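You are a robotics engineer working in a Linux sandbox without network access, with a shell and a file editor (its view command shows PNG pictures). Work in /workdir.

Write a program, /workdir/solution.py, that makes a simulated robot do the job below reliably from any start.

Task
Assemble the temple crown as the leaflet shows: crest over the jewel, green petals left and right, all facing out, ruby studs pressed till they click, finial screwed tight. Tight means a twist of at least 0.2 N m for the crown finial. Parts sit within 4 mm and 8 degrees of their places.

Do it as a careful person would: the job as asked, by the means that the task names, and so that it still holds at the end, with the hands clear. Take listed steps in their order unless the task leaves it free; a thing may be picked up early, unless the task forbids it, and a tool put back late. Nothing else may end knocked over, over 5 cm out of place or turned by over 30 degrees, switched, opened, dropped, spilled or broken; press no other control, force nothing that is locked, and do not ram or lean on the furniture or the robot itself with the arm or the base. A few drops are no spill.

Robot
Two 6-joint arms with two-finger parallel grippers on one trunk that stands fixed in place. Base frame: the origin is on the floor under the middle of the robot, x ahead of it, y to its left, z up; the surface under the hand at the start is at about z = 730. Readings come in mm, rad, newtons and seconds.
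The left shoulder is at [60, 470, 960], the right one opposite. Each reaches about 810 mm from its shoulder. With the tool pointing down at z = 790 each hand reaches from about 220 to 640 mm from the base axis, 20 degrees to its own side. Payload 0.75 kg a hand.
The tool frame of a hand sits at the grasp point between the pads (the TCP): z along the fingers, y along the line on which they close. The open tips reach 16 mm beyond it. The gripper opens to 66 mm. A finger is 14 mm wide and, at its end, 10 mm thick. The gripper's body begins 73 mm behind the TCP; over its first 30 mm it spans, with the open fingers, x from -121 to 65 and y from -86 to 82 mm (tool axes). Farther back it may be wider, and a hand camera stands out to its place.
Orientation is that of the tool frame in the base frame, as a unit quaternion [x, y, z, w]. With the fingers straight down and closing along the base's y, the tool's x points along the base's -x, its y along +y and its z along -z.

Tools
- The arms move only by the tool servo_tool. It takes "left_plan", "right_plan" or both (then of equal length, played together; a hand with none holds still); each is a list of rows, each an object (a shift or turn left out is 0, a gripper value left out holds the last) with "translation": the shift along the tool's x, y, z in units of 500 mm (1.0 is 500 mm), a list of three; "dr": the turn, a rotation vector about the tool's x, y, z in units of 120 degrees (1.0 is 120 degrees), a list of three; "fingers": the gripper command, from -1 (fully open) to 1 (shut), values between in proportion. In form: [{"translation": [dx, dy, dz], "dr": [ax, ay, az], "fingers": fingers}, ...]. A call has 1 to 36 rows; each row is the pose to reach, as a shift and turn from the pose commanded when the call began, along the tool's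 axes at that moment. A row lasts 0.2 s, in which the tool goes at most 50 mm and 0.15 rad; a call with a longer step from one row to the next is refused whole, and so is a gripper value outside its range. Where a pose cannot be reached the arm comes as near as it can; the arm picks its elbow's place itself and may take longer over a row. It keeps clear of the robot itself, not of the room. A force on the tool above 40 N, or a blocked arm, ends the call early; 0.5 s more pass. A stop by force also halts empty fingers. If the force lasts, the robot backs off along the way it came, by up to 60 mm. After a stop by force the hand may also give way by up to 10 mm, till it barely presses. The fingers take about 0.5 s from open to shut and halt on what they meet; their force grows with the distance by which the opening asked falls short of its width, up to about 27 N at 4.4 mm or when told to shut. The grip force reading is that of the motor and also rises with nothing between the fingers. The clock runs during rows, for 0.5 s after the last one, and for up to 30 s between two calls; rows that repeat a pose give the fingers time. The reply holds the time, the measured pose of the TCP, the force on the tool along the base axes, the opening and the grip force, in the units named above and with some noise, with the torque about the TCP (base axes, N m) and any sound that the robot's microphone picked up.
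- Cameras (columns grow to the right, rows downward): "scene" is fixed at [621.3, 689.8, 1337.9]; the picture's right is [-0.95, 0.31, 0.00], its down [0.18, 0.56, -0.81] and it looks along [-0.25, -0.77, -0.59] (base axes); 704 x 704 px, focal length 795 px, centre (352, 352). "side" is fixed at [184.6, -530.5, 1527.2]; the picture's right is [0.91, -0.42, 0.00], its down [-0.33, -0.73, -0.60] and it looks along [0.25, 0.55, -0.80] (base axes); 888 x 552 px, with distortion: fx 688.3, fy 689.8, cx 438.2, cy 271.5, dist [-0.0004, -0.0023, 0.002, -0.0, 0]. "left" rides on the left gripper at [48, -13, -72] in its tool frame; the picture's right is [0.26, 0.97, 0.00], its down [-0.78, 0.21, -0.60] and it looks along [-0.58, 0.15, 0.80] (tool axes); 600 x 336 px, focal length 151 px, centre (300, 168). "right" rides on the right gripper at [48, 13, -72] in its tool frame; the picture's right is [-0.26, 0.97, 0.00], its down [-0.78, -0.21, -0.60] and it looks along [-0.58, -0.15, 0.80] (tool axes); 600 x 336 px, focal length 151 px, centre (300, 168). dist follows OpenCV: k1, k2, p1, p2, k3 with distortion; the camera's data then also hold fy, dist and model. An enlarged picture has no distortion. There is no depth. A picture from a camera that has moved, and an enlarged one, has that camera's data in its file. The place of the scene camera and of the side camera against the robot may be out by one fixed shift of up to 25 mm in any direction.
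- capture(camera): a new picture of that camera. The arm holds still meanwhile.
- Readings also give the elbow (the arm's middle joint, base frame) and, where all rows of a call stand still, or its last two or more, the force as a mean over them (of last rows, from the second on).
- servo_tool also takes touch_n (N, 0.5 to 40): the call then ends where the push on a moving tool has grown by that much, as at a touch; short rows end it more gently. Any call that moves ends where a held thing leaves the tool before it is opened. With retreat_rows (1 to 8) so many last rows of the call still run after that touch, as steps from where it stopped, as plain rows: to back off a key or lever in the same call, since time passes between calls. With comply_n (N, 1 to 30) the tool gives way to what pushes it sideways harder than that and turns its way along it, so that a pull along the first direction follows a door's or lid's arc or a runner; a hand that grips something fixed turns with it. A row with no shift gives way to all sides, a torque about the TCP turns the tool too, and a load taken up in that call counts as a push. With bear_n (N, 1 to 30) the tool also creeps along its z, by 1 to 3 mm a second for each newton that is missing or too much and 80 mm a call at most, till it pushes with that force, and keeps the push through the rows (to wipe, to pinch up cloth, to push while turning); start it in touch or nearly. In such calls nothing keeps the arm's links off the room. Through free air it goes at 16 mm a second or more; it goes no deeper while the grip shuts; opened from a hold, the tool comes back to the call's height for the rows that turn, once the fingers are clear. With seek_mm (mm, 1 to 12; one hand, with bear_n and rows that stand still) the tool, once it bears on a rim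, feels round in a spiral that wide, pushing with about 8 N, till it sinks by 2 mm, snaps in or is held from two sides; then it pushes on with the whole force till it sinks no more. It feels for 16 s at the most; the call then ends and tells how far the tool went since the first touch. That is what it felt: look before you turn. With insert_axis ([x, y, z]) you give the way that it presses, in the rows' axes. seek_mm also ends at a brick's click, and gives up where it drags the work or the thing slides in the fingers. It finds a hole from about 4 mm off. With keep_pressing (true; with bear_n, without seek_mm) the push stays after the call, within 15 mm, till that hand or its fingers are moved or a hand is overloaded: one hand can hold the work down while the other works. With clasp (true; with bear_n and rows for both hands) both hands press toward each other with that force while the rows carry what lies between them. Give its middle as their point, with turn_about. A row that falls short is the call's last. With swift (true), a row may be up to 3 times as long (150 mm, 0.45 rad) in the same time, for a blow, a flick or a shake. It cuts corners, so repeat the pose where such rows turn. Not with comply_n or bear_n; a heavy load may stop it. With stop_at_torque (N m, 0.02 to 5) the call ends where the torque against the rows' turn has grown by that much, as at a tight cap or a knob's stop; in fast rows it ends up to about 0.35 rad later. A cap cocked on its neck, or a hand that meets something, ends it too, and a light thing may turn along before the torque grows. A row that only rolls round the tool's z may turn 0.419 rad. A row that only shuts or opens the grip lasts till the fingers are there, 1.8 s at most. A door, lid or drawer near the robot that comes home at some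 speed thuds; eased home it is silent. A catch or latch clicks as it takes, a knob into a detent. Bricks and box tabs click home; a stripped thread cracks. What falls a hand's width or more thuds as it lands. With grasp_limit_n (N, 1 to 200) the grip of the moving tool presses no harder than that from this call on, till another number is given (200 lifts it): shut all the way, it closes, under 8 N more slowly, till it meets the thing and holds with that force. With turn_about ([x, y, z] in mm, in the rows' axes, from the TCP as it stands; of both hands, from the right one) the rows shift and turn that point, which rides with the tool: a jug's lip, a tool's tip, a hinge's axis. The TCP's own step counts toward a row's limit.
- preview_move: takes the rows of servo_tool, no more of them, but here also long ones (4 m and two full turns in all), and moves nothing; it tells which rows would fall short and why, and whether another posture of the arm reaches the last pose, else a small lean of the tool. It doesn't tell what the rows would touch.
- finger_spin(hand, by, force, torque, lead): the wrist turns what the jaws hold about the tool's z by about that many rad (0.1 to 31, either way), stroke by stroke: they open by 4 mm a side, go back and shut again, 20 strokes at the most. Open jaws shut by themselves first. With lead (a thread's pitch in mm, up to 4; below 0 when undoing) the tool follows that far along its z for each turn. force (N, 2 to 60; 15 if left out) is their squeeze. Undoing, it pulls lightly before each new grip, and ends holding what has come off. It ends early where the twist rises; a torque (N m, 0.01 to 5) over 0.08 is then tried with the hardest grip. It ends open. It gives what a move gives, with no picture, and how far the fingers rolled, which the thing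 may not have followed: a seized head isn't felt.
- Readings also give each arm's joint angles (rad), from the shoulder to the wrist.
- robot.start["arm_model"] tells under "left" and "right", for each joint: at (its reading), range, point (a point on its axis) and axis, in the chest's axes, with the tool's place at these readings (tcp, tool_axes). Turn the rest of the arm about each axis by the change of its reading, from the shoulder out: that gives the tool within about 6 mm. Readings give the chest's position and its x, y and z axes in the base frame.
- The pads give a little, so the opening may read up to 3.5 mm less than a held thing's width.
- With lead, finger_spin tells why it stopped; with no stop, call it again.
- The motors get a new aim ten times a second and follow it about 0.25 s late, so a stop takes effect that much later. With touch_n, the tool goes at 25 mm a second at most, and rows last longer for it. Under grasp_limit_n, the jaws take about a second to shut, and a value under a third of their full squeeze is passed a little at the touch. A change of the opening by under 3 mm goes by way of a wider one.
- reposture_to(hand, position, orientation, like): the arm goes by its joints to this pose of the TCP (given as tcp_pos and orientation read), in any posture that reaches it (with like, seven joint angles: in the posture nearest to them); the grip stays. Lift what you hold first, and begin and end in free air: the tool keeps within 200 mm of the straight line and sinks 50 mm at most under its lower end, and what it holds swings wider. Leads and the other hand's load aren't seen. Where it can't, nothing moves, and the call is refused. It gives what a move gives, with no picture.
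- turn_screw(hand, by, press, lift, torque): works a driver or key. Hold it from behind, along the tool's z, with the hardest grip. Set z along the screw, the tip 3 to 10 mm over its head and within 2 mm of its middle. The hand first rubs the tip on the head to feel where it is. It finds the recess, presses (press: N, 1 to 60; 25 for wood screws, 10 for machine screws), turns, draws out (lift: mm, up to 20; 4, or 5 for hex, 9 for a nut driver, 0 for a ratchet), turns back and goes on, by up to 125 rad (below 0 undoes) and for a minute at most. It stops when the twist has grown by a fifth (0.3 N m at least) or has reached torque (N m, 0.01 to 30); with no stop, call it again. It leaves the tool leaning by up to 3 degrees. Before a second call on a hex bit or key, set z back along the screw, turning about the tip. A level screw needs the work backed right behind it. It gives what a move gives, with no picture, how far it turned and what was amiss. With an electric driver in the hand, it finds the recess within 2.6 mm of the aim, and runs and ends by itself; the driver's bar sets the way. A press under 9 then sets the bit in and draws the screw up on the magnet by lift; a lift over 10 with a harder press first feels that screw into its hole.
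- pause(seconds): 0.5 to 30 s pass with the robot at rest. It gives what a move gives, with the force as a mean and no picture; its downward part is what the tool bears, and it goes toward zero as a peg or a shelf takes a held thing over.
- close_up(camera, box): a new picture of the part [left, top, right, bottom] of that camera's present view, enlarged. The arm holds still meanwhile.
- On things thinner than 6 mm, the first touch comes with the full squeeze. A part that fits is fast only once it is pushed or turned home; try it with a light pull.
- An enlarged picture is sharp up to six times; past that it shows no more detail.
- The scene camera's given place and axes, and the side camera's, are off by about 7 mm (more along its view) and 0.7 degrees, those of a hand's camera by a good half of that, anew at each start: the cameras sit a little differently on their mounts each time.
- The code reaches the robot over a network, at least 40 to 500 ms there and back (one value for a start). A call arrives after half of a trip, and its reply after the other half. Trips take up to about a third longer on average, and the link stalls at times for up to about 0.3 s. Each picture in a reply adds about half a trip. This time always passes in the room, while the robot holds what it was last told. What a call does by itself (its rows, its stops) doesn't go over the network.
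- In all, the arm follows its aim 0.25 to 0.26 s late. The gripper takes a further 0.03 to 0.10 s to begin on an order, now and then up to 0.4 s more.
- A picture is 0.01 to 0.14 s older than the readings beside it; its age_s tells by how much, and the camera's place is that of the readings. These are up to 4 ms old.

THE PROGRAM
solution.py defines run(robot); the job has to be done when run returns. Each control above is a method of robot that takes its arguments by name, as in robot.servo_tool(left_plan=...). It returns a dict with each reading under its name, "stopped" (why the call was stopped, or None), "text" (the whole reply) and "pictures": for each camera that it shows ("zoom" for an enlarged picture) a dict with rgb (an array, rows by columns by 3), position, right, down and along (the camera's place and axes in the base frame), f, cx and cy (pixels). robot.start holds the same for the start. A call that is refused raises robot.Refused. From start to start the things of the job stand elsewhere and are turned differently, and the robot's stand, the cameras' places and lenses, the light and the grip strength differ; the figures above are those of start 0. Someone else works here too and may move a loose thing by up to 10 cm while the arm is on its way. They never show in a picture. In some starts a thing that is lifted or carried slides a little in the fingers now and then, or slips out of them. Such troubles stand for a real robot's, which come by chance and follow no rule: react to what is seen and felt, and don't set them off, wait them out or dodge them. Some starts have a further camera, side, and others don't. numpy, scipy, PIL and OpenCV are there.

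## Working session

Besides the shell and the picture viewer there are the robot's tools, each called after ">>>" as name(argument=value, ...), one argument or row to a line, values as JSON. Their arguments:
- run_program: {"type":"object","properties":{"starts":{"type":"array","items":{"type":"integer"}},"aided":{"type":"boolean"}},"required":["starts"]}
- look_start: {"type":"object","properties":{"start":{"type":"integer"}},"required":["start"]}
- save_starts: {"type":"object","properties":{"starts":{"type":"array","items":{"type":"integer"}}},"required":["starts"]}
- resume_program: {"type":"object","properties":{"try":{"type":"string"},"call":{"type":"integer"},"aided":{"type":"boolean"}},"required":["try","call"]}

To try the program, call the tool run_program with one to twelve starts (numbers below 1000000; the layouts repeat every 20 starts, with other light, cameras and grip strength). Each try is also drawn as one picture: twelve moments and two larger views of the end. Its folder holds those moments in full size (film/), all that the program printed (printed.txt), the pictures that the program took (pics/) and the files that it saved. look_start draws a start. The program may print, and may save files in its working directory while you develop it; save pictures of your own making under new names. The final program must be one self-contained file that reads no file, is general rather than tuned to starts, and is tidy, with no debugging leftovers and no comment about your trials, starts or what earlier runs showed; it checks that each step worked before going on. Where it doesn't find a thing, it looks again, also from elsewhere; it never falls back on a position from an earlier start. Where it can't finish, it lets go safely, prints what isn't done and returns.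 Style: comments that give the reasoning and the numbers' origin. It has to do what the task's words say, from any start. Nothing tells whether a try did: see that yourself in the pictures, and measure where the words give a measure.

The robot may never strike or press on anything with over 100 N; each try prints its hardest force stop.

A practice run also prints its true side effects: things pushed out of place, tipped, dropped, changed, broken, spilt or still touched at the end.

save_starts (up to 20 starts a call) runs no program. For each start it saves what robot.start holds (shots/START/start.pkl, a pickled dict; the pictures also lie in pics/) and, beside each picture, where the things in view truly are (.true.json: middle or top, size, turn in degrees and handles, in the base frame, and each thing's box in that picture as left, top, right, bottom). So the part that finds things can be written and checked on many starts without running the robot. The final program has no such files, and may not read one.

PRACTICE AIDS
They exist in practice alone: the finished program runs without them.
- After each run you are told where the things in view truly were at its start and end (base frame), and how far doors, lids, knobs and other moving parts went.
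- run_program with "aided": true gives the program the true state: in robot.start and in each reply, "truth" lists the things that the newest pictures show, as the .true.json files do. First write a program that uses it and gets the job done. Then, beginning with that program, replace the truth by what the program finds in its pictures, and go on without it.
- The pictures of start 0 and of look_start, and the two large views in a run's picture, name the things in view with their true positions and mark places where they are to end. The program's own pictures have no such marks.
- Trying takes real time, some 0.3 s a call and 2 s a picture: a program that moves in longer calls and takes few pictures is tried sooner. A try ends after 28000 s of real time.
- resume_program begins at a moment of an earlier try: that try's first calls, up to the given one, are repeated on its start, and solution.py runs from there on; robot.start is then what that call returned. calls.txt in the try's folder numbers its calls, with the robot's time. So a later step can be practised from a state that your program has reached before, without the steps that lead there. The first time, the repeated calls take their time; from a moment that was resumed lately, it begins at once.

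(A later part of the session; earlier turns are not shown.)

```bash
cd /workdir; cat src/f_arm.py
```

```text
# ---------------------------------------------------------------------------------------------
# The arms.  Link lengths and joint ranges are those of robot.start["arm_model"].
# ---------------------------------------------------------------------------------------------

UPPER_ARM, FOREARM, HAND = np.array([60.0, 0, 300]), 300.0, 199.7
# Joint angles that are used: inside the ranges, and away from a straight or folded elbow and from
# a straight wrist, where the arm follows badly.
LOWEST = np.array([-2.5, -0.65, 0.55, -2.6, 0.3, -2.9])
HIGHEST = np.array([2.5, 1.15, 2.5, 2.6, 2.1, 2.9])
# Friction lets each joint rest this far on either side of its aim (rad), as steps to and fro show.
PLAY = np.array([3, 11.5, 8, 1.5, 1.5, 4]) * 1e-3
STIFFNESS = np.array([100, 250, 200, 45, 80, 10]) * 1e3  # N mm for each rad that a joint is off its aim


def forward(q):
    """Tool poses in the shoulder's frame, for one or many sets of six joint angles."""
    q = np.moveaxis(np.asarray(q, float), -1, 0)
    upper = rz(q[0]) @ ry(q[1])
    fore = upper @ ry(q[2])
    hand = fore @ rz(q[3]) @ ry(q[4]) @ rz(q[5])
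    return pose(upper @ UPPER_ARM + fore[..., 2] * FOREARM + hand[..., 2] * HAND, hand)


def backward(T):
    """Joint angles with the elbow up; beyond the reach the elbow comes out straight."""
    wrist = T[..., :3, 3] - T[..., :3, 2] * HAND
    upper, crank = norm(UPPER_ARM), np.arctan2(UPPER_ARM[0], UPPER_ARM[2])
    bend = np.arccos(np.clip(((wrist ** 2).sum(-1) - upper ** 2 - FOREARM ** 2) / (2 * upper * FOREARM), -1, 1))
    waist = np.arctan2(wrist[..., 1], wrist[..., 0])
    shoulder = (np.arctan2(np.hypot(wrist[..., 0], wrist[..., 1]), wrist[..., 2]) - crank
                - np.arctan2(FOREARM * np.sin(bend), upper + FOREARM * np.cos(bend)))
    M = ry(-shoulder - bend - crank) @ rz(-waist) @ T[..., :3, :3]
    return np.stack([waist, shoulder, bend + crank, np.arctan2(M[..., 1, 2], M[..., 0, 2]),
                     np.arccos(np.clip(M[..., 2, 2], -1, 1)), np.arctan2(M[..., 2, 1], -M[..., 2, 0])], -1)


def slack(q):
    """How far the joints stay inside the angles that are used (rad); below 0 outside them."""
    return np.minimum(q - LOWEST, HIGHEST - q).min(-1)


class Arm:
    """One arm with its hand camera.  Poses are true ones, in the tray frame; joint angles are as read."""

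    # How far the joints' zeros (6), the shoulder's frame (6) and the camera's mount (6) may be off.
    DOUBT = np.r_[0.01, 0.01, 0.02, 0.05, 0.05, 0.05, [15] * 3, [0.01] * 3, [4] * 3, [0.007] * 3]

    def __init__(self, robot, side, tray):
        self.robot, self.side = robot, side
        self.shoulder = np.add(robot.start["chest position"], robot.start["arm_model"][side]["point"][1])
        self.root = inv(tray) @ pose(self.shoulder)
        self.errors, self.sightings, self.nudge = np.zeros(18), [], np.eye(4)
        self.opening, self.gripped, self.heard = 66.0, 0.0, []
        self.take(robot.start)
        # A picture tells the tool's pose too, by its camera's; the two readings differ by a fixed shift.
        self.whole = View(robot.start["pictures"][side])
        told = self.whole.told
        self.mount = pose([48.35, 12.8 if side == "right" else -12.8, -72.4], forward(self.q)[:3, :3].T @ told[:3, :3])
        self.bias = forward(self.q)[:3, 3] - (told @ inv(self.mount))[:3, 3]
        self.resume()
        self.adrift = False

    # --- readings and the calibrated model ---

    def read(self, name):
        return self.reply[f"{self.side}_{name}"]

    def take(self, reply):
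        self.reply = reply
        self.heard += re.findall(r"\w+", " ".join(re.findall("heard:(.*)", reply["text"])))
        self.q = backward(pose(self.read("tcp_pos") - self.shoulder,
                               Rotation.from_quat(self.read("orientation")).as_matrix()))

    @property
    def width(self):
        return self.read("gripper_width")

    @property
    def push(self):
        """The upward force on the tool (N); friction alone reads up to 3 going down and -5 going up."""
        return self.read("wrist_force")[2]

    @property
    def tool(self):
        return self.tool_at(self.q)

    T = tool  # as the carrier of what it holds

    @property
    def lens(self):
        """The camera's pose in the tool frame."""
        return self.mount @ small(self.errors[12:])

    def tool_at(self, q):
        return self.nudge @ self.root @ small(self.errors[6:12]) @ forward(q + self.errors[:6])

    def joints_for(self, T):
        return backward(inv(self.nudge @ self.root @ small(self.errors[6:12])) @ T) - self.errors[:6]

    def learn(self, view, information):
        """Fits the arm's errors to all views of the tray so far, of which this is the newest."""
        # What the model can't follow: about 0.3 mm and 0.1 degrees at the tool.
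        lever = np.eye(6)
        lever[:3, 3:] = np.cross(self.tool[:3, 3], np.eye(3)).T
        rest = lever @ np.linalg.inv(belief(0.3, 0.1)) @ lever.T
        weight = np.linalg.inv(np.linalg.inv(information) + rest)
        self.sightings.append((self.q, inv(view.T), np.linalg.cholesky(weight).T))
        q, tray, roots = (np.array(column) for column in zip(*self.sightings))

        def misfit(e):
            return gap(np.eye(4), self.root @ small(e[6:12]) @ forward(q + e[:6]) @ self.mount @ small(e[12:]) @ tray)

        def residuals(e):
            r = (roots @ misfit(e)[..., None])[..., 0]
            r /= (1 + (r ** 2).sum(1, keepdims=True) / 25) ** 0.25  # one bad fit mustn't spoil the rest
            return np.r_[r.ravel(), e / self.DOUBT]

        self.errors = least_squares(residuals, self.errors, x_scale=self.DOUBT, method="lm").x
        # That rest holds for poses near this one, so it is made up for until the next view.
        self.nudge = small(-rest @ weight @ misfit(self.errors)[-1])

    # --- pictures ---

    def picture(self, at=None, zoom=1):
        """A view from the hand camera, enlarged about the point `at`."""
        whole = self.whole.at(self.tool @ self.lens)
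        half = whole.size / zoom / 2
        middle = whole.size / 2 if at is None else np.clip(whole.project(at), half, whole.size - half)
        reply = self.robot.close_up(camera=self.side, box=np.r_[middle - half, middle + half].tolist())
        view = View(reply["pictures"]["zoom"])
        self.q = backward(shifted(view.told @ inv(self.mount), self.bias))
        view.T = self.tool @ self.lens
        return view

    def links(self, q):
        """The poses of the upper arm and of the forearm."""
        upper = self.root @ pose(R=rz(q[..., 0]) @ ry(q[..., 1]))
        return upper, upper @ pose(UPPER_ARM, ry(q[..., 2]))

    def solids(self, q, width):
        """The two fingers, the hand and the links at these joint angles."""
        tool = self.tool_at(q)
        fingers = [(self, shape, tool @ pose(side * width / 2 * Y)) for side, shape in FINGERS.items()]
        return fingers + [(self, HAND_BODY, tool)] + [(self, LINK, T) for T in self.links(q)]

    # --- moves ---

    def resume(self):
        """Takes the readings for the aim, after the robot has set that by itself."""
        self.aim = self.goal = self.q
        self.sag, self.edge, self.adrift = np.zeros(6), np.zeros(6), True

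    def anchor(self):
        """Makes the aim known again, in free air: rows only tell how far it is to move."""
        q = self.q
        try:
            self.take(self.robot.reposture_to(hand=self.side, position=self.read("tcp_pos"),
                                              orientation=self.read("orientation"), like=self.read("joint angles")))
        except self.robot.Refused:
            return
        self.resume()
        self.aim, self.goal, self.adrift = q, q, False

    def send(self, aims, **options):
        """Plays these aims for the joints, a row each; a row that would be too long is split."""
        aims = np.vstack([self.aim, aims])
        d = gap(forward(aims[:-1]), forward(aims[1:]))
        counts = np.maximum(np.linalg.norm(d[:, :3], axis=1) / 45, np.linalg.norm(d[:, 3:], axis=1) / 0.14) + 1
        aims = np.vstack([np.linspace(a, b, int(n) + 1)[1:] for a, b, n in zip(aims, aims[1:], counts)])
        for first in range(0, len(aims), 36):
            part = aims[first:first + 36]
            steps = gap(np.eye(4), inv(forward(self.aim)) @ forward(part))
            plan = [{"translation": (s[:3] / 500).tolist(), "dr": (s[3:] / (120 * DEG)).tolist(),
                     "fingers": float(np.clip(1 - self.opening / 33, -1, 1))} for s in steps]
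            self.take(self.robot.servo_tool(**{self.side + "_plan": plan}, **options))
            self.aim = part[-1]
            if self.reply["stopped"]:
                self.resume()
                return False
        return True

    def follow(self, goals, opening=None, **options):
        """Leads the joints through the goals, and makes up for sag and friction."""
        aims = []
        for goal in np.clip(goals, LOWEST - 0.1, HIGHEST + 0.05):
            self.edge = np.where(np.abs(goal - self.goal) > 1e-4, np.sign(goal - self.goal), self.edge)
            self.goal = goal
            aims.append(goal + self.sag + PLAY * self.edge)
        if opening is not None:
            self.opening = opening
        return self.send(aims, **options)

    def swing(self, corners, step=35.0, **options):
        """Goes through these joint angles, straight in joint space, and eases off at both ends."""
        corners = np.array([self.goal] + list(corners))
        fine = np.vstack([np.linspace(a, b, 30) for a, b in zip(corners, corners[1:])])
        T = forward(fine)
        d = gap(T[:-1], T[1:])
        # A row may go 50 mm and turn 0.15 rad; the rest is left for the change of friction.
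        cost = np.maximum(np.linalg.norm(d[:, :3], axis=1) / step, np.linalg.norm(d[:, 3:], axis=1) / 0.115)
        way = np.r_[0, np.cumsum(cost + 1e-9)]
        count = int(way[-1]) + 2
        at = np.interp(np.arange(1, count + 1), [0, 1, count - 1, count], [0, 0.5, count - 1.5, count - 1])
        goals = np.array([np.interp(at / (count - 1) * way[-1], way, column) for column in fine.T]).T
        return self.follow(goals, **options)

    def glide(self, T, step=10.0, rest=0, **options):
        """Goes straight to the pose T, at so many mm a row, and rests there for some rows."""
        start = self.tool_at(self.goal)
        d = gap(start, T)
        count = int(max(norm(d[:3]) / step, norm(d[3:]) / 0.1)) + 1
        along = np.minimum(np.arange(1, count + rest + 1) / count, 1)
        return self.follow([self.joints_for(between(start, T, t)) for t in along], **options)

    def grip(self, opening, **options):
        """Sets the fingers; the second row gives them time."""
        return self.follow([self.goal] * 2, opening, **options)

    def miss(self, T, point=(0, 0, 0)):
        """Where a point that rides with the tool is, from where it would be at the pose T."""
        return apply(self.tool, point) - apply(T, point)

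    def levers(self, point):
        """How a point that rides with the tool shifts (mm) and turns with each joint (6 x 6, for a rad)."""
        return gap(self.tool @ pose(point), self.tool_at(self.q + 1e-4 * np.eye(6)) @ pose(point)).T / 1e-4

    def steer(self, T, drop, point):
        """One step down the upright through the pose T, which also corrects the aim sideways."""
        level = shifted(T, self.miss(T, point)[2] * Z)
        here, goal = self.joints_for(level), self.joints_for(shifted(level, -drop * Z))
        # Each move strays by some 0.4 mm, so a small miss is only made up for in part.
        gain = np.interp(norm(self.miss(T, point)[:2]), [0.5, 2], [0.5, 0.9])
        wanted = step = goal - here + gain * (here - self.q)
        # Turning a joint back across its play is unsure by mm.  So where one of the stiff joints would
        # have to for a small step, it waits, as long as the others can stand in for it.
        levers = self.levers(point) * np.c_[[1, 1, 1, 20, 20, 20]]  # a degree counts as 0.35 mm
        waiting = np.zeros(6, bool)
        for joint in (1, 2, 0, 5, 1):
            if step[joint] * self.edge[joint] < 0 and abs(step[joint]) < 0.015:
                trial = waiting | (np.arange(6) == joint)
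                other = np.linalg.lstsq(levers * ~trial, levers @ wanted, rcond=1e-3)[0] * ~trial
                if norm(levers @ (other - wanted)) < 0.45:
                    waiting, step = trial, other
        edge = np.where(step != 0, np.sign(step), self.edge)
        aim = self.goal + self.sag + step + PLAY * edge
        self.goal, self.sag, self.edge = goal, aim - goal - PLAY * edge, edge
        if not self.send(np.linspace(self.aim, aim, int(drop / 8) + 2)[1:]):
            raise Trouble(f"the {self.side} hand was stopped on its way down")

    def descend(self, T, height, within, point=TIP):
        """Goes down through free air until that point is so high over where it is at the pose T, and
        no more than `within` aside.  The arm repeats to half a mm as long as it keeps going one way."""
        spare = 3
        for _ in range(25):
            miss = self.miss(T, point)
            left = miss[2] - height
            if left > 0.4 + within / 2:
                self.steer(T, min(left, max(0.6 * left, 2.5 * within)), point)
            elif norm(miss[:2]) > within and spare:
                self.steer(T, 0, point)
                spare -= 1
            else:
                return

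    def lift(self, height, step=15.0):
        """Raises the tool by so many mm as read, which may take a higher aim; False if it is held fast."""
        top = self.tool[2, 3] + height
        for _ in range(4):
            left = top - self.tool[2, 3]
            if left < 2.5:
                break
            if not self.glide(shifted(self.tool_at(self.goal), left * Z), step) or self.push < -12:
                return False
        return True

    def settle(self):
        """Takes the height at which the tool is held up for its goal."""
        goal = self.tool_at(self.goal)
        self.goal = self.joints_for(shifted(goal, (self.tool[2, 3] - goal[2, 3]) * Z))

    def bear(self, force, point):
        """Bears down on what stops that point, with about so many N beyond the friction, by 2 N a row.

        A lower goal would push sideways as well, since the arm is softer in some ways than in others;
        so each joint's aim is moved by what its share of this force bends it."""
        self.settle()
        bend = -self.levers(point)[2] / STIFFNESS
        aim = self.goal + self.sag + PLAY * np.sign(bend) + force * bend
        self.edge = np.sign(bend)
        return self.send(np.linspace(self.aim, aim, int(abs(force - self.push) / 2) + 2)[1:])

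    def relax(self):
        """Stops pushing, without moving: the aims go to the middle of the joints' play."""
        self.settle()
        self.edge = np.zeros(6)
        self.send([self.goal + self.sag] * 2)

    def roll(self, angle, **options):
        """Turns the last joint to this angle, and keeps the aims of the others."""
        turn = (angle - self.goal[5]) * np.eye(6)[5]
        self.goal = self.goal + turn
        return self.send(np.linspace(self.aim, self.aim + turn, int(abs(turn[5]) / 0.13) + 2)[1:], **options)
```

```bash
cd /workdir; cat src/g_parts.py src/h_plan.py
```

```text
# ---------------------------------------------------------------------------------------------
# The parts, measured in close-ups.  A part's origin is where it bears when assembled.
# ---------------------------------------------------------------------------------------------

def hole(x, y, z, radius=3.5):
    return circle(np.array([x, y, z]), radius, 14, ANY)


def grip(point, R, overlap, tip=TIP):
    """Tool pose with the axes R whose fingertips reach so far beyond a point."""
    return pose(point - R @ (tip - overlap * Z), R)


class Kind:
    """A sort of part.  grips: (tool pose in the part's frame, width there) for each way to hold it.
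    turns: in how many yaws it looks the same, 36 standing for any."""

    def __init__(self, name, shape, grips, turns=1):
        self.name, self.shape = name, shape
        self.grips, self.widths = (np.array(column) for column in zip(*grips))
        self.turns = pose(R=rz(np.arange(turns) * 2 * np.pi / turns))

    def held(self, grip, width):
        """The same kind with no other grip than this."""
        return Kind(self.name, self.shape, [(grip, width)], len(self.turns))


def blade(half_width, height):
    """The pointed outline that the petals and the crest share."""
    return plate(np.array([(0.7, 0), (0.92, 0.15), (1, 0.35), (0.9, 0.55), (0.66, 0.72), (0, 1)]) * [half_width, height])


def leaf(name, pieces, height, edges):
    """A flat part with its face toward -x and a 14 x 15 mm tab.  It is held by its faces at this
    height; one that lies flat is held by its edges, at this (height, width)."""
    grips = [(grip(height * Z, leaning(yaw, lean), 3), 4.0)
             for yaw in (-90 * DEG, 90 * DEG) for lean in np.arange(-45, 46, 7.5) * DEG]
    grips += [(grip(edges[0] * Z, leaning(yaw, lean), 1.2), edges[1])
              for yaw in (0, np.pi) for lean in (-90 * DEG, 90 * DEG)]
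    return Kind(name, Shape(pieces + [plate([(5.5, -15), (7, -13.5), (7, 0)])], spacing=1.2), grips)


def across(height, width, overlap, yaws=(0,), rise=0.0, tip=TIP):
    """Grips across a round part's axis, from all sides; `rise` keeps a leaning tip's corner up."""
    return [(grip((height + rise * abs(np.sin(lean))) * Z, leaning(yaw * DEG, lean), overlap, tip), width)
            for yaw in yaws for lean in np.arange(-180, 180, 7.5) * DEG]


def bead(name, profile, overlap):
    """A tier or ring with a 7 mm hole down its middle, held where it is widest."""
    radius, height = max(profile)
    shape = Shape([lathe(profile)], np.vstack([hole(0, 0, 0), hole(0, 0, profile[-1][1])]))
    return Kind(name, shape, across(height, 2 * radius, overlap), 36)


STUD_CIRCLE, WIDE_SHOULDER = 33.0, 38.0
STUD_HOLES = STUD_CIRCLE * heading(np.arange(30, 360, 60) * DEG) + WIDE_SHOULDER * Z
BASE = Kind("base", Shape([lathe([(62, 0), (62, BASE_TOP)], 60), lathe([(3, BASE_TOP), (3, SPINDLE_TOP)], 16)],
                          SLOT_MOUTHS), across(20, 124, 5))
# The leaves are held above their jewels, which end 24 mm (petals) and 32 mm (crest) over the tab.
RED_PETAL = leaf("red petal", [blade(18, 46)], 33, (16, 36))
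GREEN_PETAL = leaf("green petal", [blade(18, 46)], 33, (16, 36))
CREST = leaf("crest", [blade(19, 68)], 41, (23, 38))
HALO = leaf("halo", [plate([(48.5 * np.sin(a), 92.5 - 48.5 * np.cos(a)) for a in np.arange(0, 181, 10) * DEG]),
                     plate([(9, 0), (9, 50)])], 105, (30, 18))
WIDE_TIER = Kind("wide tier",
                 Shape([lathe([(44.7, 0), (45.1, 20), (44.5, 34), (42.7, WIDE_SHOULDER)], 60),
                        lathe([(20, WIDE_SHOULDER), (20, 56)])],
                       np.vstack([hole(0, 0, 56)] + [hole(*p, 4.0) for p in STUD_HOLES])),
                 [g for g in across(49, 40, 5, range(0, 60, 10)) if g[0][2, 2] < -0.6], 6)
ROUND_TIER = bead("round tier", [(19.5, 0), (24.5, 8.5), (27, 14), (27.4, 17.5), (26.3, 22.5), (23, 28), (18, 32)], 8)
RING = bead("beaded ring", [(19.3, 0), (21, 3.5), (21.6, 6.5), (21, 9.5), (19.3, 13)], 3)
SMALL_TIER = bead("small tier", [(17.5, 0), (19, 4.5), (19.8, 10), (19.3, 15), (17, 21), (12, 27)], 5)
STUD = Kind("ruby stud", Shape([lathe([(6.5, 0), (6.5, 8.5)], 20), lathe([(5.5, 8.5), (5.5, 10.5), (3, 13.3)], 20),
                                lathe([(2.5, -7), (2.5, 0)], 12)], spacing=1.0), across(7.5, 13, 3.5, rise=3), 36)
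FINIAL = Kind("finial", Shape([lathe([(13, 0), (13, 12.5)], 30),
                               lathe([(6, 12.5), (10.3, 16.5), (11.5, 21.5), (10.3, 26.5), (5, 31)], 30),
                               lathe([(7, 31), (7, 32), (4, 34)], 20), lathe([(4, 34), (3.4, 39), (0.3, 45.5)], 16)],
                              spacing=1.5), across(8, 26, 4, tip=TIP * Z), 36)
LEAVES, BEADS = (RED_PETAL, GREEN_PETAL, CREST, HALO), (ROUND_TIER, RING, SMALL_TIER)


class Place:
    """Where a part can sit: its pose on a carrier (None for the tray), how deep it goes in to get
    there, and how far the tool may lean from the upright there."""

    def __init__(self, on, seat, depth=0.0, lean=53 * DEG):
        self.on, self.seat, self.depth, self.lean = on, seat, depth, lean

    def turned(self, turn):
        return Place(self.on, self.seat @ turn, self.depth, self.lean)

    @property
    def T(self):
        return self.seat if self.on is None else self.on.T @ self.seat


class Thing:
    """A part and where it is, or was before it got lost; one in a hand has that arm for a carrier."""

    def __init__(self, kind, place):
        self.kind, self.shape, self.place, self.lost = kind, kind.shape, place, False

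    @property
    def T(self):
        return self.place.T

    @property
    def middle(self):
        return apply(self.T, self.shape.middle)

    def move(self, T):
        """Notes that it is at the pose T, on the same carrier."""
        self.place = copy.copy(self.place)
        self.place.seat = T if self.place.on is None else inv(self.place.on.T) @ T

    def rides_on(self, other):
        on = self.place.on
        return on is other or isinstance(on, Thing) and on.rides_on(other)


def in_rack(x, y, z, depth):
    return Place(None, pose([x, y, z]), depth)


PETAL_RACKS = [in_rack(x, y, 20, 15) for y in (-150, -220, -290) for x in (-50, 20)]
CREST_RACK, HALO_STAND = in_rack(100, -160, 20, 15), in_rack(175, -275, 20, 35)
STUD_RACKS = [in_rack(x, y, 12, 7) for x in (180, 130) for y in (-50, 0, 50)]
# ---------------------------------------------------------------------------------------------
# Room to move.  Hands come to the work straight from above, so a map of heights tells it all.
# ---------------------------------------------------------------------------------------------

def placed_pieces(shape, T):
    return [(apply(T, corners), planes @ inv(T)) for corners, planes in zip(shape.pieces, shape.planes)]


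class Relief:
    """The heights of all that stands about, a pixel to the mm."""

    CORNER, SIZE = np.array([-330, -560]), np.array([800, 1220])

    def __init__(self, solids, ground=None):
        """solids: (shape, pose) of all that stands on another relief or on the table."""
        height = np.full(self.SIZE, TABLE, np.float32) if ground is None else ground.height.copy()
        for corners, planes in (piece for solid in solids for piece in placed_pieces(*solid)):
            low = np.clip(corners.min(0)[:2] - self.CORNER, 0, self.SIZE).astype(int)
            high = np.clip(corners.max(0)[:2] - self.CORNER + 2, 0, self.SIZE).astype(int)
            area = np.s_[low[0]:high[0], low[1]:high[1]]
            xy = np.moveaxis(np.mgrid[area], 0, -1) + self.CORNER
            bottom, top = passage(planes, np.dstack([xy, 0 * xy[..., 0]]), Z)
            height[area] = np.maximum(height[area], np.where(bottom < top, top, TABLE))
        self.height, self.grown = height, {}

    def widened(self, margin):
        if margin not in self.grown:
            disc = cv2.getStructuringElement(cv2.MORPH_ELLIPSE, (2 * margin + 1,) * 2)
            self.grown[margin] = cv2.dilate(np.ceil(self.height).astype(np.int16), disc).ravel()
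        return self.grown[margin]

    def rise(self, T, points, margins):
        """How far the points at each of the poses T must rise to be clear by each sideways margin."""
        P = T[:, :3, :3].astype(np.float32) @ points.T.astype(np.float32) + T[:, :3, 3:].astype(np.float32)
        i, j = (np.clip(P[:, k] - self.CORNER[k] + 0.5, 0, self.SIZE[k] - 1).astype(np.int32) for k in (0, 1))
        cells = i * self.SIZE[1] + j
        return np.array([(self.widened(margin)[cells] - P[:, 2]).max(1) for margin in margins])

    def squeeze(self, T, width):
        """The cost of having the hand at the poses T: 0 with 6 mm around the fingers, inf where it hits."""
        fingers = self.rise(T, finger_points(width), (1, 2, 3, 4, 6)) < 0
        body = self.rise(T, HAND_BODY.points, (4, 6, 8, 11, 15)) < -6
        return np.array([np.inf, 8, 4, 2, 1, 0])[(fingers & body).sum(0)]


class Passage:
    """Tells where an arm is free to travel, with its fingers so far open and the points of its load."""

    # On its way the arm strays by up to a cm sideways and sags by up to 15 mm.  The narrower
    # margins do only near the ends of a route.
    ASIDE, BELOW = (15, 8, 4, 2), np.array([22, 12, 6, 2])

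    def __init__(self, arm, relief, width, loads):
        self.arm, self.relief = arm, relief
        self.points = np.vstack([finger_points(width)[::3], HAND_BODY.points] + loads)

    def headroom(self, T):
        """How far the hand must rise from the pose T to travel freely."""
        return self.relief.rise(T[None], self.points, self.ASIDE[:1])[0, 0] + self.BELOW[0] + 1

    def grade(self, q):
        """How many of the margins hand and forearm keep at these joint angles."""
        rise = np.maximum(self.relief.rise(self.arm.tool_at(q), self.points, self.ASIDE),
                          self.relief.rise(self.arm.links(q)[1], LINK.points, self.ASIDE))
        return (rise < -self.BELOW[:, None]).sum(0)

    def route(self, start, goal):
        """The joint angles at the corners of a free route, found among random ones near the straight one."""
        ends = np.array([start, goal])
        spots, grades = self.arm.tool_at(ends)[:, :3, 3], self.grade(ends)

        def free(q):
            near = np.linalg.norm(self.arm.tool_at(q)[:, None, :3, 3] - spots, axis=-1) < 50
            return self.grade(q) >= np.where(near, grades, len(self.ASIDE)).min(1)

        def length(step):
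            return np.linalg.norm(step * [500, 500, 400, 250, 250, 150], axis=-1)

        rng = np.random.default_rng(0)
        along = np.clip(rng.uniform(-0.3, 1.3, (400, 1)), 0, 1)
        aside = rng.normal(size=(400, 6)) * [0.15, 0.3, 0.3, 0.3, 0.3, 0.2] * rng.uniform(0, 1.3, (400, 1))
        nodes = np.clip(start + along * (goal - start) + aside, LOWEST, HIGHEST)
        nodes = np.vstack([ends, nodes[free(nodes)]])
        cost = length(nodes[:, None] - nodes) + 30
        # Only the legs of the shortest route are checked; a blocked one is struck out.
        for _ in range(1500):
            lengths, before = dijkstra(cost, indices=1, return_predecessors=True)
            if np.isinf(lengths[0]):
                break
            route = [0]
            while route[-1] != 1:
                route.append(before[route[-1]])
            for i, j in zip(route, route[1:]):
                if not free(np.linspace(nodes[i], nodes[j], int(cost[i, j] / 6))).all():
                    cost[i, j] = cost[j, i] = np.inf
                    break
            else:
                return nodes[route[1:]]
        raise Trouble(f"there is no free way for the {self.arm.side} arm")


def furniture(tray):
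    """The mat, the racks, the slanted leaflet beyond them, and the robot's own platform."""
    pieces = [box((MAT[0] - 6, MAT[1] + 6), (MAT[2] - 6, MAT[3] + 6), (TABLE, 0)),
              np.vstack([box((268, 470), (-400, 400), [TABLE]), box((418, 470), (-400, 400), [240])]),
              apply(inv(tray), box((-100, 175), (-700, 700), (700, 808)))]
    return Relief([(Shape(pieces, spacing=100), pose())] + [(shape, pose()) for shape in RACK_SHAPES])


def opening_for(width, spare):
    return np.minimum(width + spare, 66.0)


TAKING, LEAVING = 14.0, 7.0  # how much wider than a part the fingers open to take and to leave it


class Access:
    """The cheapest yaw in which each arm can hold a part by each of its grips at a place.

    cost and turn have a row for each arm and a column for each grip."""

    def __init__(self, arms, relief, kind, place, spare):
        self.place = place
        T = place.T @ kind.turns[None] @ kind.grips[:, None]
        tilt = np.arccos(np.clip(-T[..., 2, 2], -1, 1))
        # The joints need room where the part sits, and where it has come clear.
        lifted = shifted(T, (place.depth + 25) * Z)
        room = np.array([np.minimum(slack(arm.joints_for(T)), slack(arm.joints_for(lifted))) for arm in arms])
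        usable = (room > 0) & (tilt < place.lean)
        cost = np.full(tilt.shape, np.inf)
        for width in np.unique(kind.widths):
            these = usable.any(0) & (kind.widths == width)[:, None]
            if these.any():
                cost[these] = relief.squeeze(T[these], opening_for(width, spare))
        cost = cost + (tilt / (45 * DEG)) ** 2 + 3 * ramp(room, 0.3, 0) ** 2 - 0.3 * np.minimum(room, 0.8)
        cost[~usable] = np.inf
        cost[[arm is place.on for arm in arms]] = np.inf
        self.cost, self.turn = cost.min(-1), cost.argmin(-1)


def best_carry(source, target):
    """The cheapest (cost, arm's index, grip's index) that serves at both places."""
    cost = source.cost + target.cost
    return (cost.min(),) + np.unravel_index(cost.argmin(), cost.shape)
```

```bash
cd /workdir; cat src/i_room.py src/j_finder.py
```

```text
# ---------------------------------------------------------------------------------------------
# The room as the program knows it: cameras, arms and things, and moves through the free air
# ---------------------------------------------------------------------------------------------

# Someone may put a loose part down anywhere, so the hands travel over the highest of them.
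ANYTHING_LOOSE = Shape([box((-200, 260), (-450, 550), (TABLE, 45))], spacing=100)


class Room:
    def __init__(self, robot):
        self.robot = robot
        scene, fit = find_tray(View(robot.start["pictures"]["scene"]))
        if fit.share < 0.25:
            raise Trouble("the tray isn't in sight")
        seen = scene.told @ inv(scene.T)
        tray = pose([seen[0, 3], seen[1, 3], MAT_HEIGHT], rz(rotvec(seen[:3, :3])[2]))
        self.furniture, self.last_relief = furniture(tray), (None, None)
        self.arms = [Arm(robot, side, tray) for side in ("left", "right")]
        self.base = Thing(BASE, Place(None, pose()))
        self.things = [self.base]
        self.offering = None  # the arm that holds a thing up for the other to take
        self.cameras = {"scene": scene}
        if "side" in robot.start["pictures"]:
            side = View(robot.start["pictures"]["side"])
            self.cameras["side"] = side.at(inv(tray) @ side.told)
        self.rests = {arm: self.resting_place(arm) for arm in self.arms}

    def other(self, arm):
        return self.arms[arm is self.arms[0]]

    def held_by(self, arm):
        return [thing for thing in self.things if thing.place.on is arm]

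    def relief(self, *but, more=()):
        """The heights of the furniture, of the things but those and the held ones, and of more solids."""
        solids = [(thing.shape, thing.T) for thing in self.things
                  if thing not in but and not thing.lost and not isinstance(thing.place.on, Arm)] + list(more)
        key = b"".join(T.tobytes() for _, T in solids)
        if key != self.last_relief[0]:
            self.last_relief = key, Relief(solids, self.furniture)
        return self.last_relief[1]

    def parked(self, arm):
        return np.abs(arm.goal - self.rests[arm]).max() < 0.1

    # --- moves ---

    def passage(self, arm, opening=None):
        loads = [apply(thing.place.seat, thing.shape.points[::3]) for thing in self.held_by(arm)]
        more = [(ANYTHING_LOOSE, pose())]
        if self.offering is self.other(arm):
            more += [solid[1:] for solid in self.offering.solids(self.offering.q, self.offering.width)]
            more += [(thing.shape, thing.T) for thing in self.held_by(self.offering)]
        return Passage(arm, self.relief(more=more), max(arm.width, opening or 0), loads)

    def clear_height(self, arm, T, least, opening=None):
        """The height over the pose T from which the hand can travel, or as near to it as the arm reaches."""
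        heights = np.linspace(0, max(self.passage(arm, opening).headroom(T), least), 30)
        room = slack(arm.joints_for(shifted(T, np.outer(heights, Z))))
        return heights[np.cumprod(room >= min(room[0], 0) - 0.02).sum() - 1]

    def rise(self, arm, least=0.0):
        arm.lift(self.clear_height(arm, arm.tool, least))

    def travel(self, arm, q, opening=None):
        """Takes the hand over all that stands about, to these joint angles."""
        if arm.adrift:
            arm.anchor()
        if not arm.swing(self.passage(arm, opening).route(arm.goal, q), opening=opening):
            raise Trouble(f"the {arm.side} arm was stopped on its way")

    def hover(self, arm, T, least, opening=None):
        """Brings the hand over the pose T, the other arm having made way."""
        if self.offering is not self.other(arm):
            self.park(self.other(arm))
        self.travel(arm, arm.joints_for(shifted(T, self.clear_height(arm, T, least, opening) * Z)), opening)

    def resting_place(self, arm):
        """Joint angles off to the arm's side at which it hides least of the tray from the fixed cameras."""
        outward = 1 if arm.side == "left" else -1
        spots = np.vstack([box(range(-100, 240, 60), range(-300, 480, 60), [20]),
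                           box(range(-60, 61, 30), range(-60, 61, 30), (40, 100, 160))])

        def hidden(q):
            return sum(np.any([shape.hides(T, view.eye, spots) for _, shape, T in arm.solids(q, 66)], 0).sum()
                       for view in self.cameras.values()) + 20 * abs(q[0])

        return min((np.array([outward * waist, shoulder, elbow, 0, 1.4, 0]) for waist in (0.1, 0.5, 0.9, 1.3)
                    for shoulder, elbow in ((-0.45, 1.8), (0.1, 1.35))), key=hidden)

    def park(self, arm):
        if not self.parked(arm):
            self.travel(arm, self.rests[arm])

    # --- pictures ---

    def solids(self, seer=None):
        solids = [(thing, thing.shape, thing.T) for thing in self.things if not thing.lost]
        solids += [(TRAY, shape, pose()) for shape in RACK_SHAPES]
        for arm in self.arms:
            solids += arm.solids(arm.q, arm.width)[:2 if arm is seer else None]  # its own body is behind it
        return solids

    def look(self, arm, at=None, zoom=1):
        view = arm.picture(at, zoom)
        view.solids = self.solids(arm)
        return view

    def look_close(self, arm, at, radius):
        """The hand camera's picture of all within this radius of a point."""
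        distance = norm(at - (arm.tool @ arm.lens)[:3, 3])
        return self.look(arm, at, np.clip(arm.whole.size[1] / 2 * distance / radius / arm.whole.f, 1, 6))

    def watch(self, name, at=None, radius=None):
        """A fixed camera's picture, of all within a radius of a point if these are given."""
        whole = self.cameras[name]
        half = middle = whole.size / 2
        if at is not None:
            half = half * np.clip(radius * whole.f / norm(at - whole.eye) / half.min(), 1 / 6, 1)
            middle = np.clip(whole.project(at), half, whole.size - half)
        reply = self.robot.close_up(camera=name, box=np.r_[middle - half, middle + half].tolist())
        view = View(reply["pictures"]["zoom"], whole.T)
        view.solids = self.solids()
        return view

    def watchers(self, at, radius, but=()):
        """Close-ups from those fixed cameras that have a free view of some of this region."""
        spots = at + radius * box(*[(-0.4, 0.4)] * 3)
        names = []
        for name, whole in self.cameras.items():
            whole.solids = self.solids()
            if whole.shows(spots, but).sum() >= 3:
                names.append(name)
        return [self.watch(name, at, radius) for name in names]

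    # --- calibration ---

    def calibrate(self):
        """Each arm looks at the tray from several sides; the fixed cameras' places are set right, too."""
        rng = np.random.default_rng(1)
        views = []
        for arm, aside in zip(self.arms, ([60, 200, 10], [60, -130, 20])):
            self.park(self.other(arm))
            for attempt in range(12):
                done = len(arm.sightings)
                at = np.array(aside if attempt % 2 else [30, 0, 30], float)
                self.travel(arm, self.lookout(arm, at, rng))
                # The readings are up to 6 degrees off at first, and good to a degree after three views.
                doubt = np.arange(-12, 13, 2) if done < 1 else np.arange(-6, 7, 2) if done < 3 else [0]
                whole = self.look(arm)
                cameras = [turned(whole.T, DEG * np.array(w), arm.tool[:3, 3]) for w in itertools.product(doubt, repeat=3)]
                found, _ = search_tray(whole, np.array(cameras), True)
                views = [found, self.look(arm, at, 2.5).at(found.T)]
                fit = fit_outline(views, lambda eye: tray_outline(eye, True), pose(), [4, 3, 2, 2], belief(30, 10), [self.base, TRAY])
                if fit.share > 0.5 and fit.hits > 120:
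                    arm.learn(found.at(inv(fit.T) @ found.T), fit.information)
                if len(arm.sightings) == 5:
                    break
            else:
                raise Trouble(f"the {arm.side} hand's camera doesn't make out the tray")
        self.park(self.arms[1])
        for name, whole in list(self.cameras.items()):
            cameras = np.array([shifted(whole.T, d) for d in box(*[range(-40, 41, 5)] * 2, [-20, 0, 20])])
            found, _ = search_tray(self.watch(name), cameras, True)
            self.cameras[name] = whole.at(found.T)
            views = [found, self.watch(name, np.array([60.0, -60, 20]), 170)]
            fit = fit_outline(views, lambda eye: tray_outline(eye, True), pose(), [4, 3, 2, 2], belief(30, 10), [self.base, TRAY])
            self.cameras[name] = whole.at(inv(fit.T) @ found.T)
            if fit.share < 0.5 or fit.hits < 120:
                del self.cameras[name]

    def lookout(self, arm, at, rng):
        """Joint angles for a view of a point from a random side, with the hand well over everything."""
        toward = at - arm.root[:3, 3]
        for _ in range(5000):
            yaw, lean, roll = rng.uniform([-50, -40, -130], [50, 0, 130]) * DEG
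            R = rz(np.arctan2(toward[1], toward[0]) + yaw) @ ry(lean) @ rz(roll) @ np.diag([-1.0, 1, -1])
            camera = pose(R=R) @ arm.lens
            T = pose(at - camera[:3, 2] * rng.uniform(260, 340) - camera[:3, 3], R)
            if T[2, 3] > SPINDLE_TOP + 65 and slack(arm.joints_for(T)) > 0.1:
                return arm.joints_for(T)
        raise Trouble("there is no place to look from")

    def take_bearings(self, arm, at):
        """Adds a view of the racks and the mat's border from where the hand is to the arm's calibration."""
        view, fit = fit_tray(self.look(arm, at, 1.5), [5, 3, 2, 2], prior=belief(5, 2))
        if fit.share > 0.5 and fit.hits > 30:
            arm.learn(view, fit.information)
# ---------------------------------------------------------------------------------------------
# Measuring things whose places are roughly known
# ---------------------------------------------------------------------------------------------

# Of an outline in the right place 0.6 to 0.95 lies on edges, and of one in a wrong place under 0.3.
GOOD_FIT, SOME_FIT = 0.55, 0.4
# The fingers centre and square what they hold; it can slide, and swing about their closing line.
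IN_HAND = belief([2, 0.6, 2], [1.5, 4, 1.5])


class Finder(Room):
    def with_riders(self, carrier):
        return [carrier] + [thing for thing in self.things if thing.rides_on(carrier) and not thing.lost]

    def crown(self):
        return self.with_riders(self.base)

    def measure(self, things, views, prior, reaches=(6, 4, 3, 2), start=None):
        """Fits things that move as one to the views; the pose is that of the first."""
        seats = [inv(things[0].T) @ thing.T for thing in things]

        def outline(eye):
            parts = []
            for thing, seat in zip(things, seats):
                E = placed(seat, thing.shape.outline(apply(inv(seat), eye)))
                for other, other_seat in zip(things, seats):
                    if other is not thing:
                        E = E[~other.shape.hides(other_seat, eye, E[:, :3])]
                parts.append(E)
            return np.vstack(parts)

        return fit_outline(views, outline, things[0].T if start is None else start, reaches, prior, things)

    def measure_crown(self, views):
        """Follows the base, which slides on the mat, and the wide tier, which turns on the spindle."""
        for thing in self.crown():
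            if thing.kind in (BASE, WIDE_TIER):
                prior = belief([3, 3, 0.1], [0.05, 0.05, 3]) if thing is self.base else belief([0.6, 0.6, 0.2], [0.1, 0.1, 5])
                fit = self.measure(self.with_riders(thing), views, prior, (9, 6, 4, 3, 2))
                if fit.share < SOME_FIT:
                    raise Trouble(f"the {thing.kind.name} isn't where it was")
                thing.move(fit.T)

    def measure_in_hand(self, arm, thing, views):
        """Finds how the thing sits in the fingers, also after it has swung or slid down in them."""
        pads = arm.tool @ pose(TIP - 4 * Z)
        best = None
        for slide, swing in itertools.product((0, 5, 10), (0, -12, 12, -24, 24, -36, 36)):
            start = shifted(turned(thing.T, swing * DEG * pads[:3, 1], pads[:3, 3]), -slide * Z)
            fit = self.measure([thing], views, belief_for(start, IN_HAND, pads), start=start)
            if best is None or fit.share > best.share + 0.03:
                best = fit
            if best.share > GOOD_FIT + 0.1:
                break
        if best.share > SOME_FIT:
            thing.move(best.T)

    def confirm(self, arm, thing):
        """Looks whether the thing is there.  One that is plugged in is where its place is, so only
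        the others are measured: a leaf that shows its edge gives a worse pose than its rack does."""
        plugged = thing.place.depth > 0
        view = self.look_close(arm, thing.middle, 1.5 * thing.shape.radius + (40 if thing.rides_on(self.base) else 10))
        self.note([view], thing)
        if thing.rides_on(self.base):
            self.measure_crown([view])
        if plugged:
            fit = self.measure([thing], [view], belief(1, 1.5), (8, 5, 3, 2))
        elif isinstance(thing.place.on, Arm):
            fit = self.measure([thing], [view], belief(4, 4), (16, 12, 8, 5, 3, 2))
        else:
            fit = self.measure([thing], [view], belief([3, 3, 0.5], [1, 1, 3]), (12, 8, 5, 3, 2))
        if fit.share < SOME_FIT:
            thing.lost = not isinstance(thing.place.on, Arm)
            raise Trouble(f"the {thing.kind.name} isn't where it should be")
        if not plugged:
            thing.move(fit.T)
```

```bash
cd /workdir; cat src/l_handling.py src/m_carry.py
```

```text
# ---------------------------------------------------------------------------------------------
# Taking and putting
# ---------------------------------------------------------------------------------------------

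# Offsets of the tries at a mouth, which takes a part from about 1.5 mm off; each group of tries
# follows a new measurement.
PECKS = [np.zeros((2, 3)), 1.7 * heading(np.array([0, 180, 90, 270]) * DEG),
         2.8 * heading(np.array([45, 225, 135, 315]) * DEG)]
CONTACT = 6.0  # N; in free air, friction reads less than half of that


class Handler(Finder):
    def take(self, arm, thing, index, turn):
        """Picks a thing up by the grip of this index, with the yaw `turn` among those that look the same."""
        kind = thing.kind
        hold, width = kind.grips[index], kind.widths[index]
        thing.place = thing.place.turned(kind.turns[turn])
        planned = thing.middle
        self.hover(arm, thing.T @ hold, 45, float(opening_for(width, TAKING)))
        self.take_bearings(arm, thing.middle)
        self.confirm(arm, thing)
        if norm(thing.middle - planned) > 12:
            raise Trouble(f"the {kind.name} has been moved")
        top = apply(thing.T, thing.shape.points)[:, 2].max()
        arm.descend(thing.T @ hold, min(top - apply(thing.T @ hold, TIP)[2] + 10, 26), 3)
        self.confirm(arm, thing)
        T, place = thing.T @ hold, thing.place
        arm.descend(T, 0, 1.0)
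        arm.grip(0)
        # The pads give, so the opening reads up to 3.5 mm less than the width.
        if not max(width - 5, width / 3) < arm.width < width + 2:
            self.withdraw(arm)
            raise Trouble(f"the fingers didn't close on the {kind.name}")
        arm.gripped = arm.width
        thing.place = Place(arm, small(gap(pose(), inv(arm.tool) @ T) * [1, 0, 1, 0, 1, 0]) @ inv(hold))
        if self.offering:
            self.offering.grip(float(opening_for(self.offering.width + 3, TAKING)))
        if not arm.lift(place.depth + 10, 4):
            self.let_go(arm, thing, place)
            raise Trouble(f"the {kind.name} is stuck")
        self.rise(arm)
        self.end_offer()
        self.check_hold(arm, thing)

    def check_hold(self, arm, thing):
        if arm.width < arm.gripped / 2:
            thing.place, thing.lost = Place(None, thing.T), True
            raise Trouble(f"the {thing.kind.name} has slipped out of the fingers")

    def offer(self, arm, thing, q):
        """Holds the thing up for the other hand to take."""
        self.park(self.other(arm))
        self.travel(arm, q)
        self.check_hold(arm, thing)
        self.offering = arm

    def end_offer(self):
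        """The hand on top leaves first."""
        if self.offering:
            self.park(self.other(self.offering))
            giver, self.offering = self.offering, None
            self.park(giver)

    def access_as_held(self, arm, thing, place):
        return Access([arm], self.relief(), thing.kind.held(inv(thing.place.seat), arm.width + 2), place, LEAVING)

    def line_up(self, arm, thing, place):
        """Holds the thing just over its place and measures both; returns the place in the yaw to use."""
        for _ in range(3):
            access = self.access_as_held(arm, thing, place)
            if np.isinf(access.cost[0, 0]):
                break
            turned_place = place.turned(thing.kind.turns[access.turn[0, 0]])
            planned = turned_place.T @ inv(thing.place.seat)
            self.hover(arm, planned, place.depth + 35)
            self.take_bearings(arm, place.T[:3, 3])
            arm.descend(planned, place.depth + 15, 3)
            self.check_hold(arm, thing)
            at = apply(thing.T, thing.shape.low[2] * Z)
            views = [self.look_close(arm, at, thing.shape.radius + 30)] + self.watchers(at, 70, [thing])
            self.note(views, thing)
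            if place.on is not None:
                self.measure_crown(views)
            self.measure_in_hand(arm, thing, views)
            change = gap(planned, turned_place.T @ inv(thing.place.seat))
            if norm(change[:3]) < 6 and norm(change[3:]) < 8 * DEG:
                return turned_place
            self.rise(arm)
        raise Trouble(f"the {thing.kind.name} sits askew in the fingers")

    def sink(self, arm, seat, tip, height, stride):
        """Lowers the tool until the tip is so high over its seat; False if it is held up on the way."""
        for _ in range(60):
            left = arm.miss(seat, tip)[2] - height
            if left < 0.3:
                return True
            if arm.push > CONTACT:
                break
            arm.glide(shifted(arm.tool_at(arm.goal), -np.clip(left + 0.5, 2, stride) * Z), 3)
        return False

    def enter(self, arm, seat, tip, depth):
        """Feels the tip into a mouth that is so high over its seat."""
        arm.descend(seat, depth + 1.8, 0.6, tip)
        # On the mouth's chamfer it takes a few N more to make the arm give way sideways.
        if not self.sink(arm, seat, tip, depth - 4, 2.5):
            arm.bear(6, tip)
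            self.mark("nudge", arm, seat, tip, 5)
        return arm.miss(seat, tip)[2] < depth - 3

    def insert(self, arm, thing, place):
        """Gets the thing started in its place; returns that, the tool's pose there and the thing's tip."""
        for offsets in PECKS:
            turned_place = self.line_up(arm, thing, place)
            seat, tip = turned_place.T @ inv(thing.place.seat), apply(thing.place.seat, thing.shape.low[2] * Z)
            for offset in offsets:
                if not place.depth or self.enter(arm, shifted(seat, offset), tip, place.depth):
                    return turned_place, seat, tip
                arm.relax()
                arm.lift(12, 5)
                self.check_hold(arm, thing)
            self.rise(arm)
        raise Trouble(f"the {thing.kind.name} doesn't go in")

    def put(self, arm, thing, place):
        place, seat, tip = self.insert(arm, thing, place)
        if not place.depth:
            arm.descend(seat, 3, 1.5, tip)
        for force in (3, 6, 9, 12):
            self.sink(arm, seat, tip, 1, 12)
            arm.bear(force, tip)
            self.mark("press", arm, seat, tip, force)
            if arm.miss(seat, tip)[2] < 3.5 and arm.push > CONTACT - 1.5:
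                break
        else:
            raise Trouble(f"the {thing.kind.name} doesn't go down to its seat")
        if thing.kind is STUD and place.on is not None:
            self.snap(arm, tip)
        self.let_go(arm, thing, place)

    def snap(self, arm, point):
        """Presses harder and harder until a stud is heard to snap in; most do at under 10 N."""
        for force in (7, 12, 17, 22):
            if not snapped(arm.heard):
                arm.bear(force, point)

    def let_go(self, arm, thing, place):
        arm.relax()
        thing.place = place
        self.withdraw(arm)

    def withdraw(self, arm):
        arm.grip(float(opening_for(arm.width + 2, LEAVING)))
        arm.lift(20, 5)
        self.rise(arm, 25)


def snapped(sounds):
    """Whether a stud is fast after these sounds: it snaps in, and pops out."""
    return [sound for sound in sounds if sound in ("snap", "click", "pop")][-1:] in (["snap"], ["click"])
# ---------------------------------------------------------------------------------------------
# Ways from here to there.  Where no one grip serves at both ends, the part is put down on the
# way and taken anew; one that is upside down or lies on its side is handed from hand to hand.
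# ---------------------------------------------------------------------------------------------

STOP_COST, OFFER_COST = 6.0, 14.0  # on the scale of Access, where a tight squeeze costs 8


class Carrier(Handler):
    def vacant(self, place, but):
        return all(other is but or other.lost or norm(other.T[:2, 3] - place.T[:2, 3]) > 8
                   or abs(other.T[2, 3] - place.T[2, 3]) > 25 for other in self.things)

    def stops(self, thing):
        """The places where this thing can wait, upright."""
        if thing.kind in LEAVES:
            places = PETAL_RACKS + [CREST_RACK]
            if len(self.crown()) < 8:  # later the wide tier is in the way
                places += [Place(self.base, slot(degrees), 15) for degrees in range(0, 360, 45)]
            return [place.turned(pose(R=rz(yaw))) for place in places if self.vacant(place, thing) for yaw in (0, np.pi)]
        if thing.kind is STUD:
            return [place for place in STUD_RACKS if self.vacant(place, thing)]
        spots = box(np.arange(MAT[0] + 50, MAT[1] - 30, 40), np.arange(-120, 300, 40), [0])
        free = spots[self.relief(thing).rise(pose(spots), np.zeros((1, 3)), [int(thing.shape.high[0]) + 25])[0] <= 0]
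        return [Place(None, pose(spot)) for spot in sorted(free, key=lambda spot: norm(spot - self.base.T[:3, 3]))[:10]]

    def onward(self, thing, target):
        """(access, cost from there on) for the target and for each stop on the way to it."""
        relief = self.relief(thing)
        goal = Access(self.arms, relief, thing.kind, target, LEAVING)
        stops = [Access(self.arms, relief, thing.kind, place, TAKING) for place in self.stops(thing)]
        ways = [(goal, 0.0)]
        for _ in range(2):
            ways = ways[:1] + [(stop, STOP_COST + min(best_carry(stop, access)[0] + cost for access, cost in ways))
                               for stop in stops]
        return ways

    def offer_for(self, thing, source, ways):
        """The best way of holding the thing up for the other hand: cost, arm's and grip's index, joints."""
        kind, best = thing.kind, (np.inf,)
        middle = (self.arms[0].root[:3, 3] + self.arms[1].root[:3, 3]) / 2
        spots = pose(middle + box((220, 300), (-80, 0, 80), (40, 100)))
        T = (spots[:, None] @ pose(R=rz(np.arange(0, 360, 15) * DEG))).reshape(-1, 4, 4)
        for flat in np.argsort(source.cost, axis=None)[:12]:
            i, index = np.unravel_index(flat, source.cost.shape)
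            giver, width = self.arms[i], kind.widths[index]
            q = giver.joints_for(T @ kind.grips[index])
            passage = Passage(giver, self.relief(thing), width, [])
            room = np.where(passage.grade(q) == len(Passage.ASIDE), slack(q), -1)
            for k in np.argsort(-room)[:3]:
                cost = source.cost[i, index] + OFFER_COST + 3 * ramp(room[k], 0.5, 0)
                if room[k] > 0.05 and cost < best[0]:
                    relief = self.relief(thing, more=[solid[1:] for solid in giver.solids(q[k], width)])
                    taking = Access(self.arms, relief, kind, Place(None, T[k]), TAKING)
                    taking.cost[i] = np.inf
                    cost += min(best_carry(taking, access)[0] + rest for access, rest in ways)
                    best = min(best, (cost, i, index, q[k]), key=lambda way: way[0])
        return best

    def source(self, thing):
        more = [solid[1:] for solid in self.offering.solids(self.offering.q, self.offering.width)] if self.offering else []
        return Access(self.arms, self.relief(thing, more=more), thing.kind, thing.place, TAKING)

    def next_leg(self, things, target):
        """The cheapest start toward the target for any of these things, which are alike:
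        thing, arm, grip's index, yaw's index, and the place to put it or the joints to offer it at."""
        sources, legs = [self.source(thing) for thing in things], []

        def consider(thing, source, ways):
            for access, rest in ways:
                cost, i, index = best_carry(source, access)
                legs.append((cost + rest, thing, self.arms[i], index, source.turn[i, index], access.place))

        for thing, source in zip(things, sources):
            consider(thing, source, [(Access(self.arms, self.relief(thing), thing.kind, target, LEAVING), 0)])
        if min(leg[0] for leg in legs) > STOP_COST:
            for thing, source in zip(things, sources):
                ways = self.onward(thing, target)
                consider(thing, source, ways)
                if min(leg[0] for leg in legs) > OFFER_COST + 6 and not self.offering:
                    cost, *way = self.offer_for(thing, source, ways)
                    if way:
                        legs.append((cost, thing, self.arms[way[0]], way[1], source.turn[way[0], way[1]], way[2]))
        best = min(legs, key=lambda leg: leg[0])
        if np.isinf(best[0]):
            raise Trouble(f"no hand can get the {things[0].kind.name} to its place")
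        self.chosen(best)
        return best[1:]

    def fetch(self, things, target):
        """Returns an arm and the one of these things that it holds by a grip that serves at the target."""
        for _ in range(5):
            thing, arm, index, turn, end = self.next_leg(things, target)
            self.take(arm, thing, index, turn)
            if end is target:
                return arm, thing
            if isinstance(end, Place):
                self.put(arm, thing, end)
            else:
                self.offer(arm, thing, end)
            things = [thing]
        raise Trouble(f"the {things[0].kind.name} gets no nearer to its place")
```

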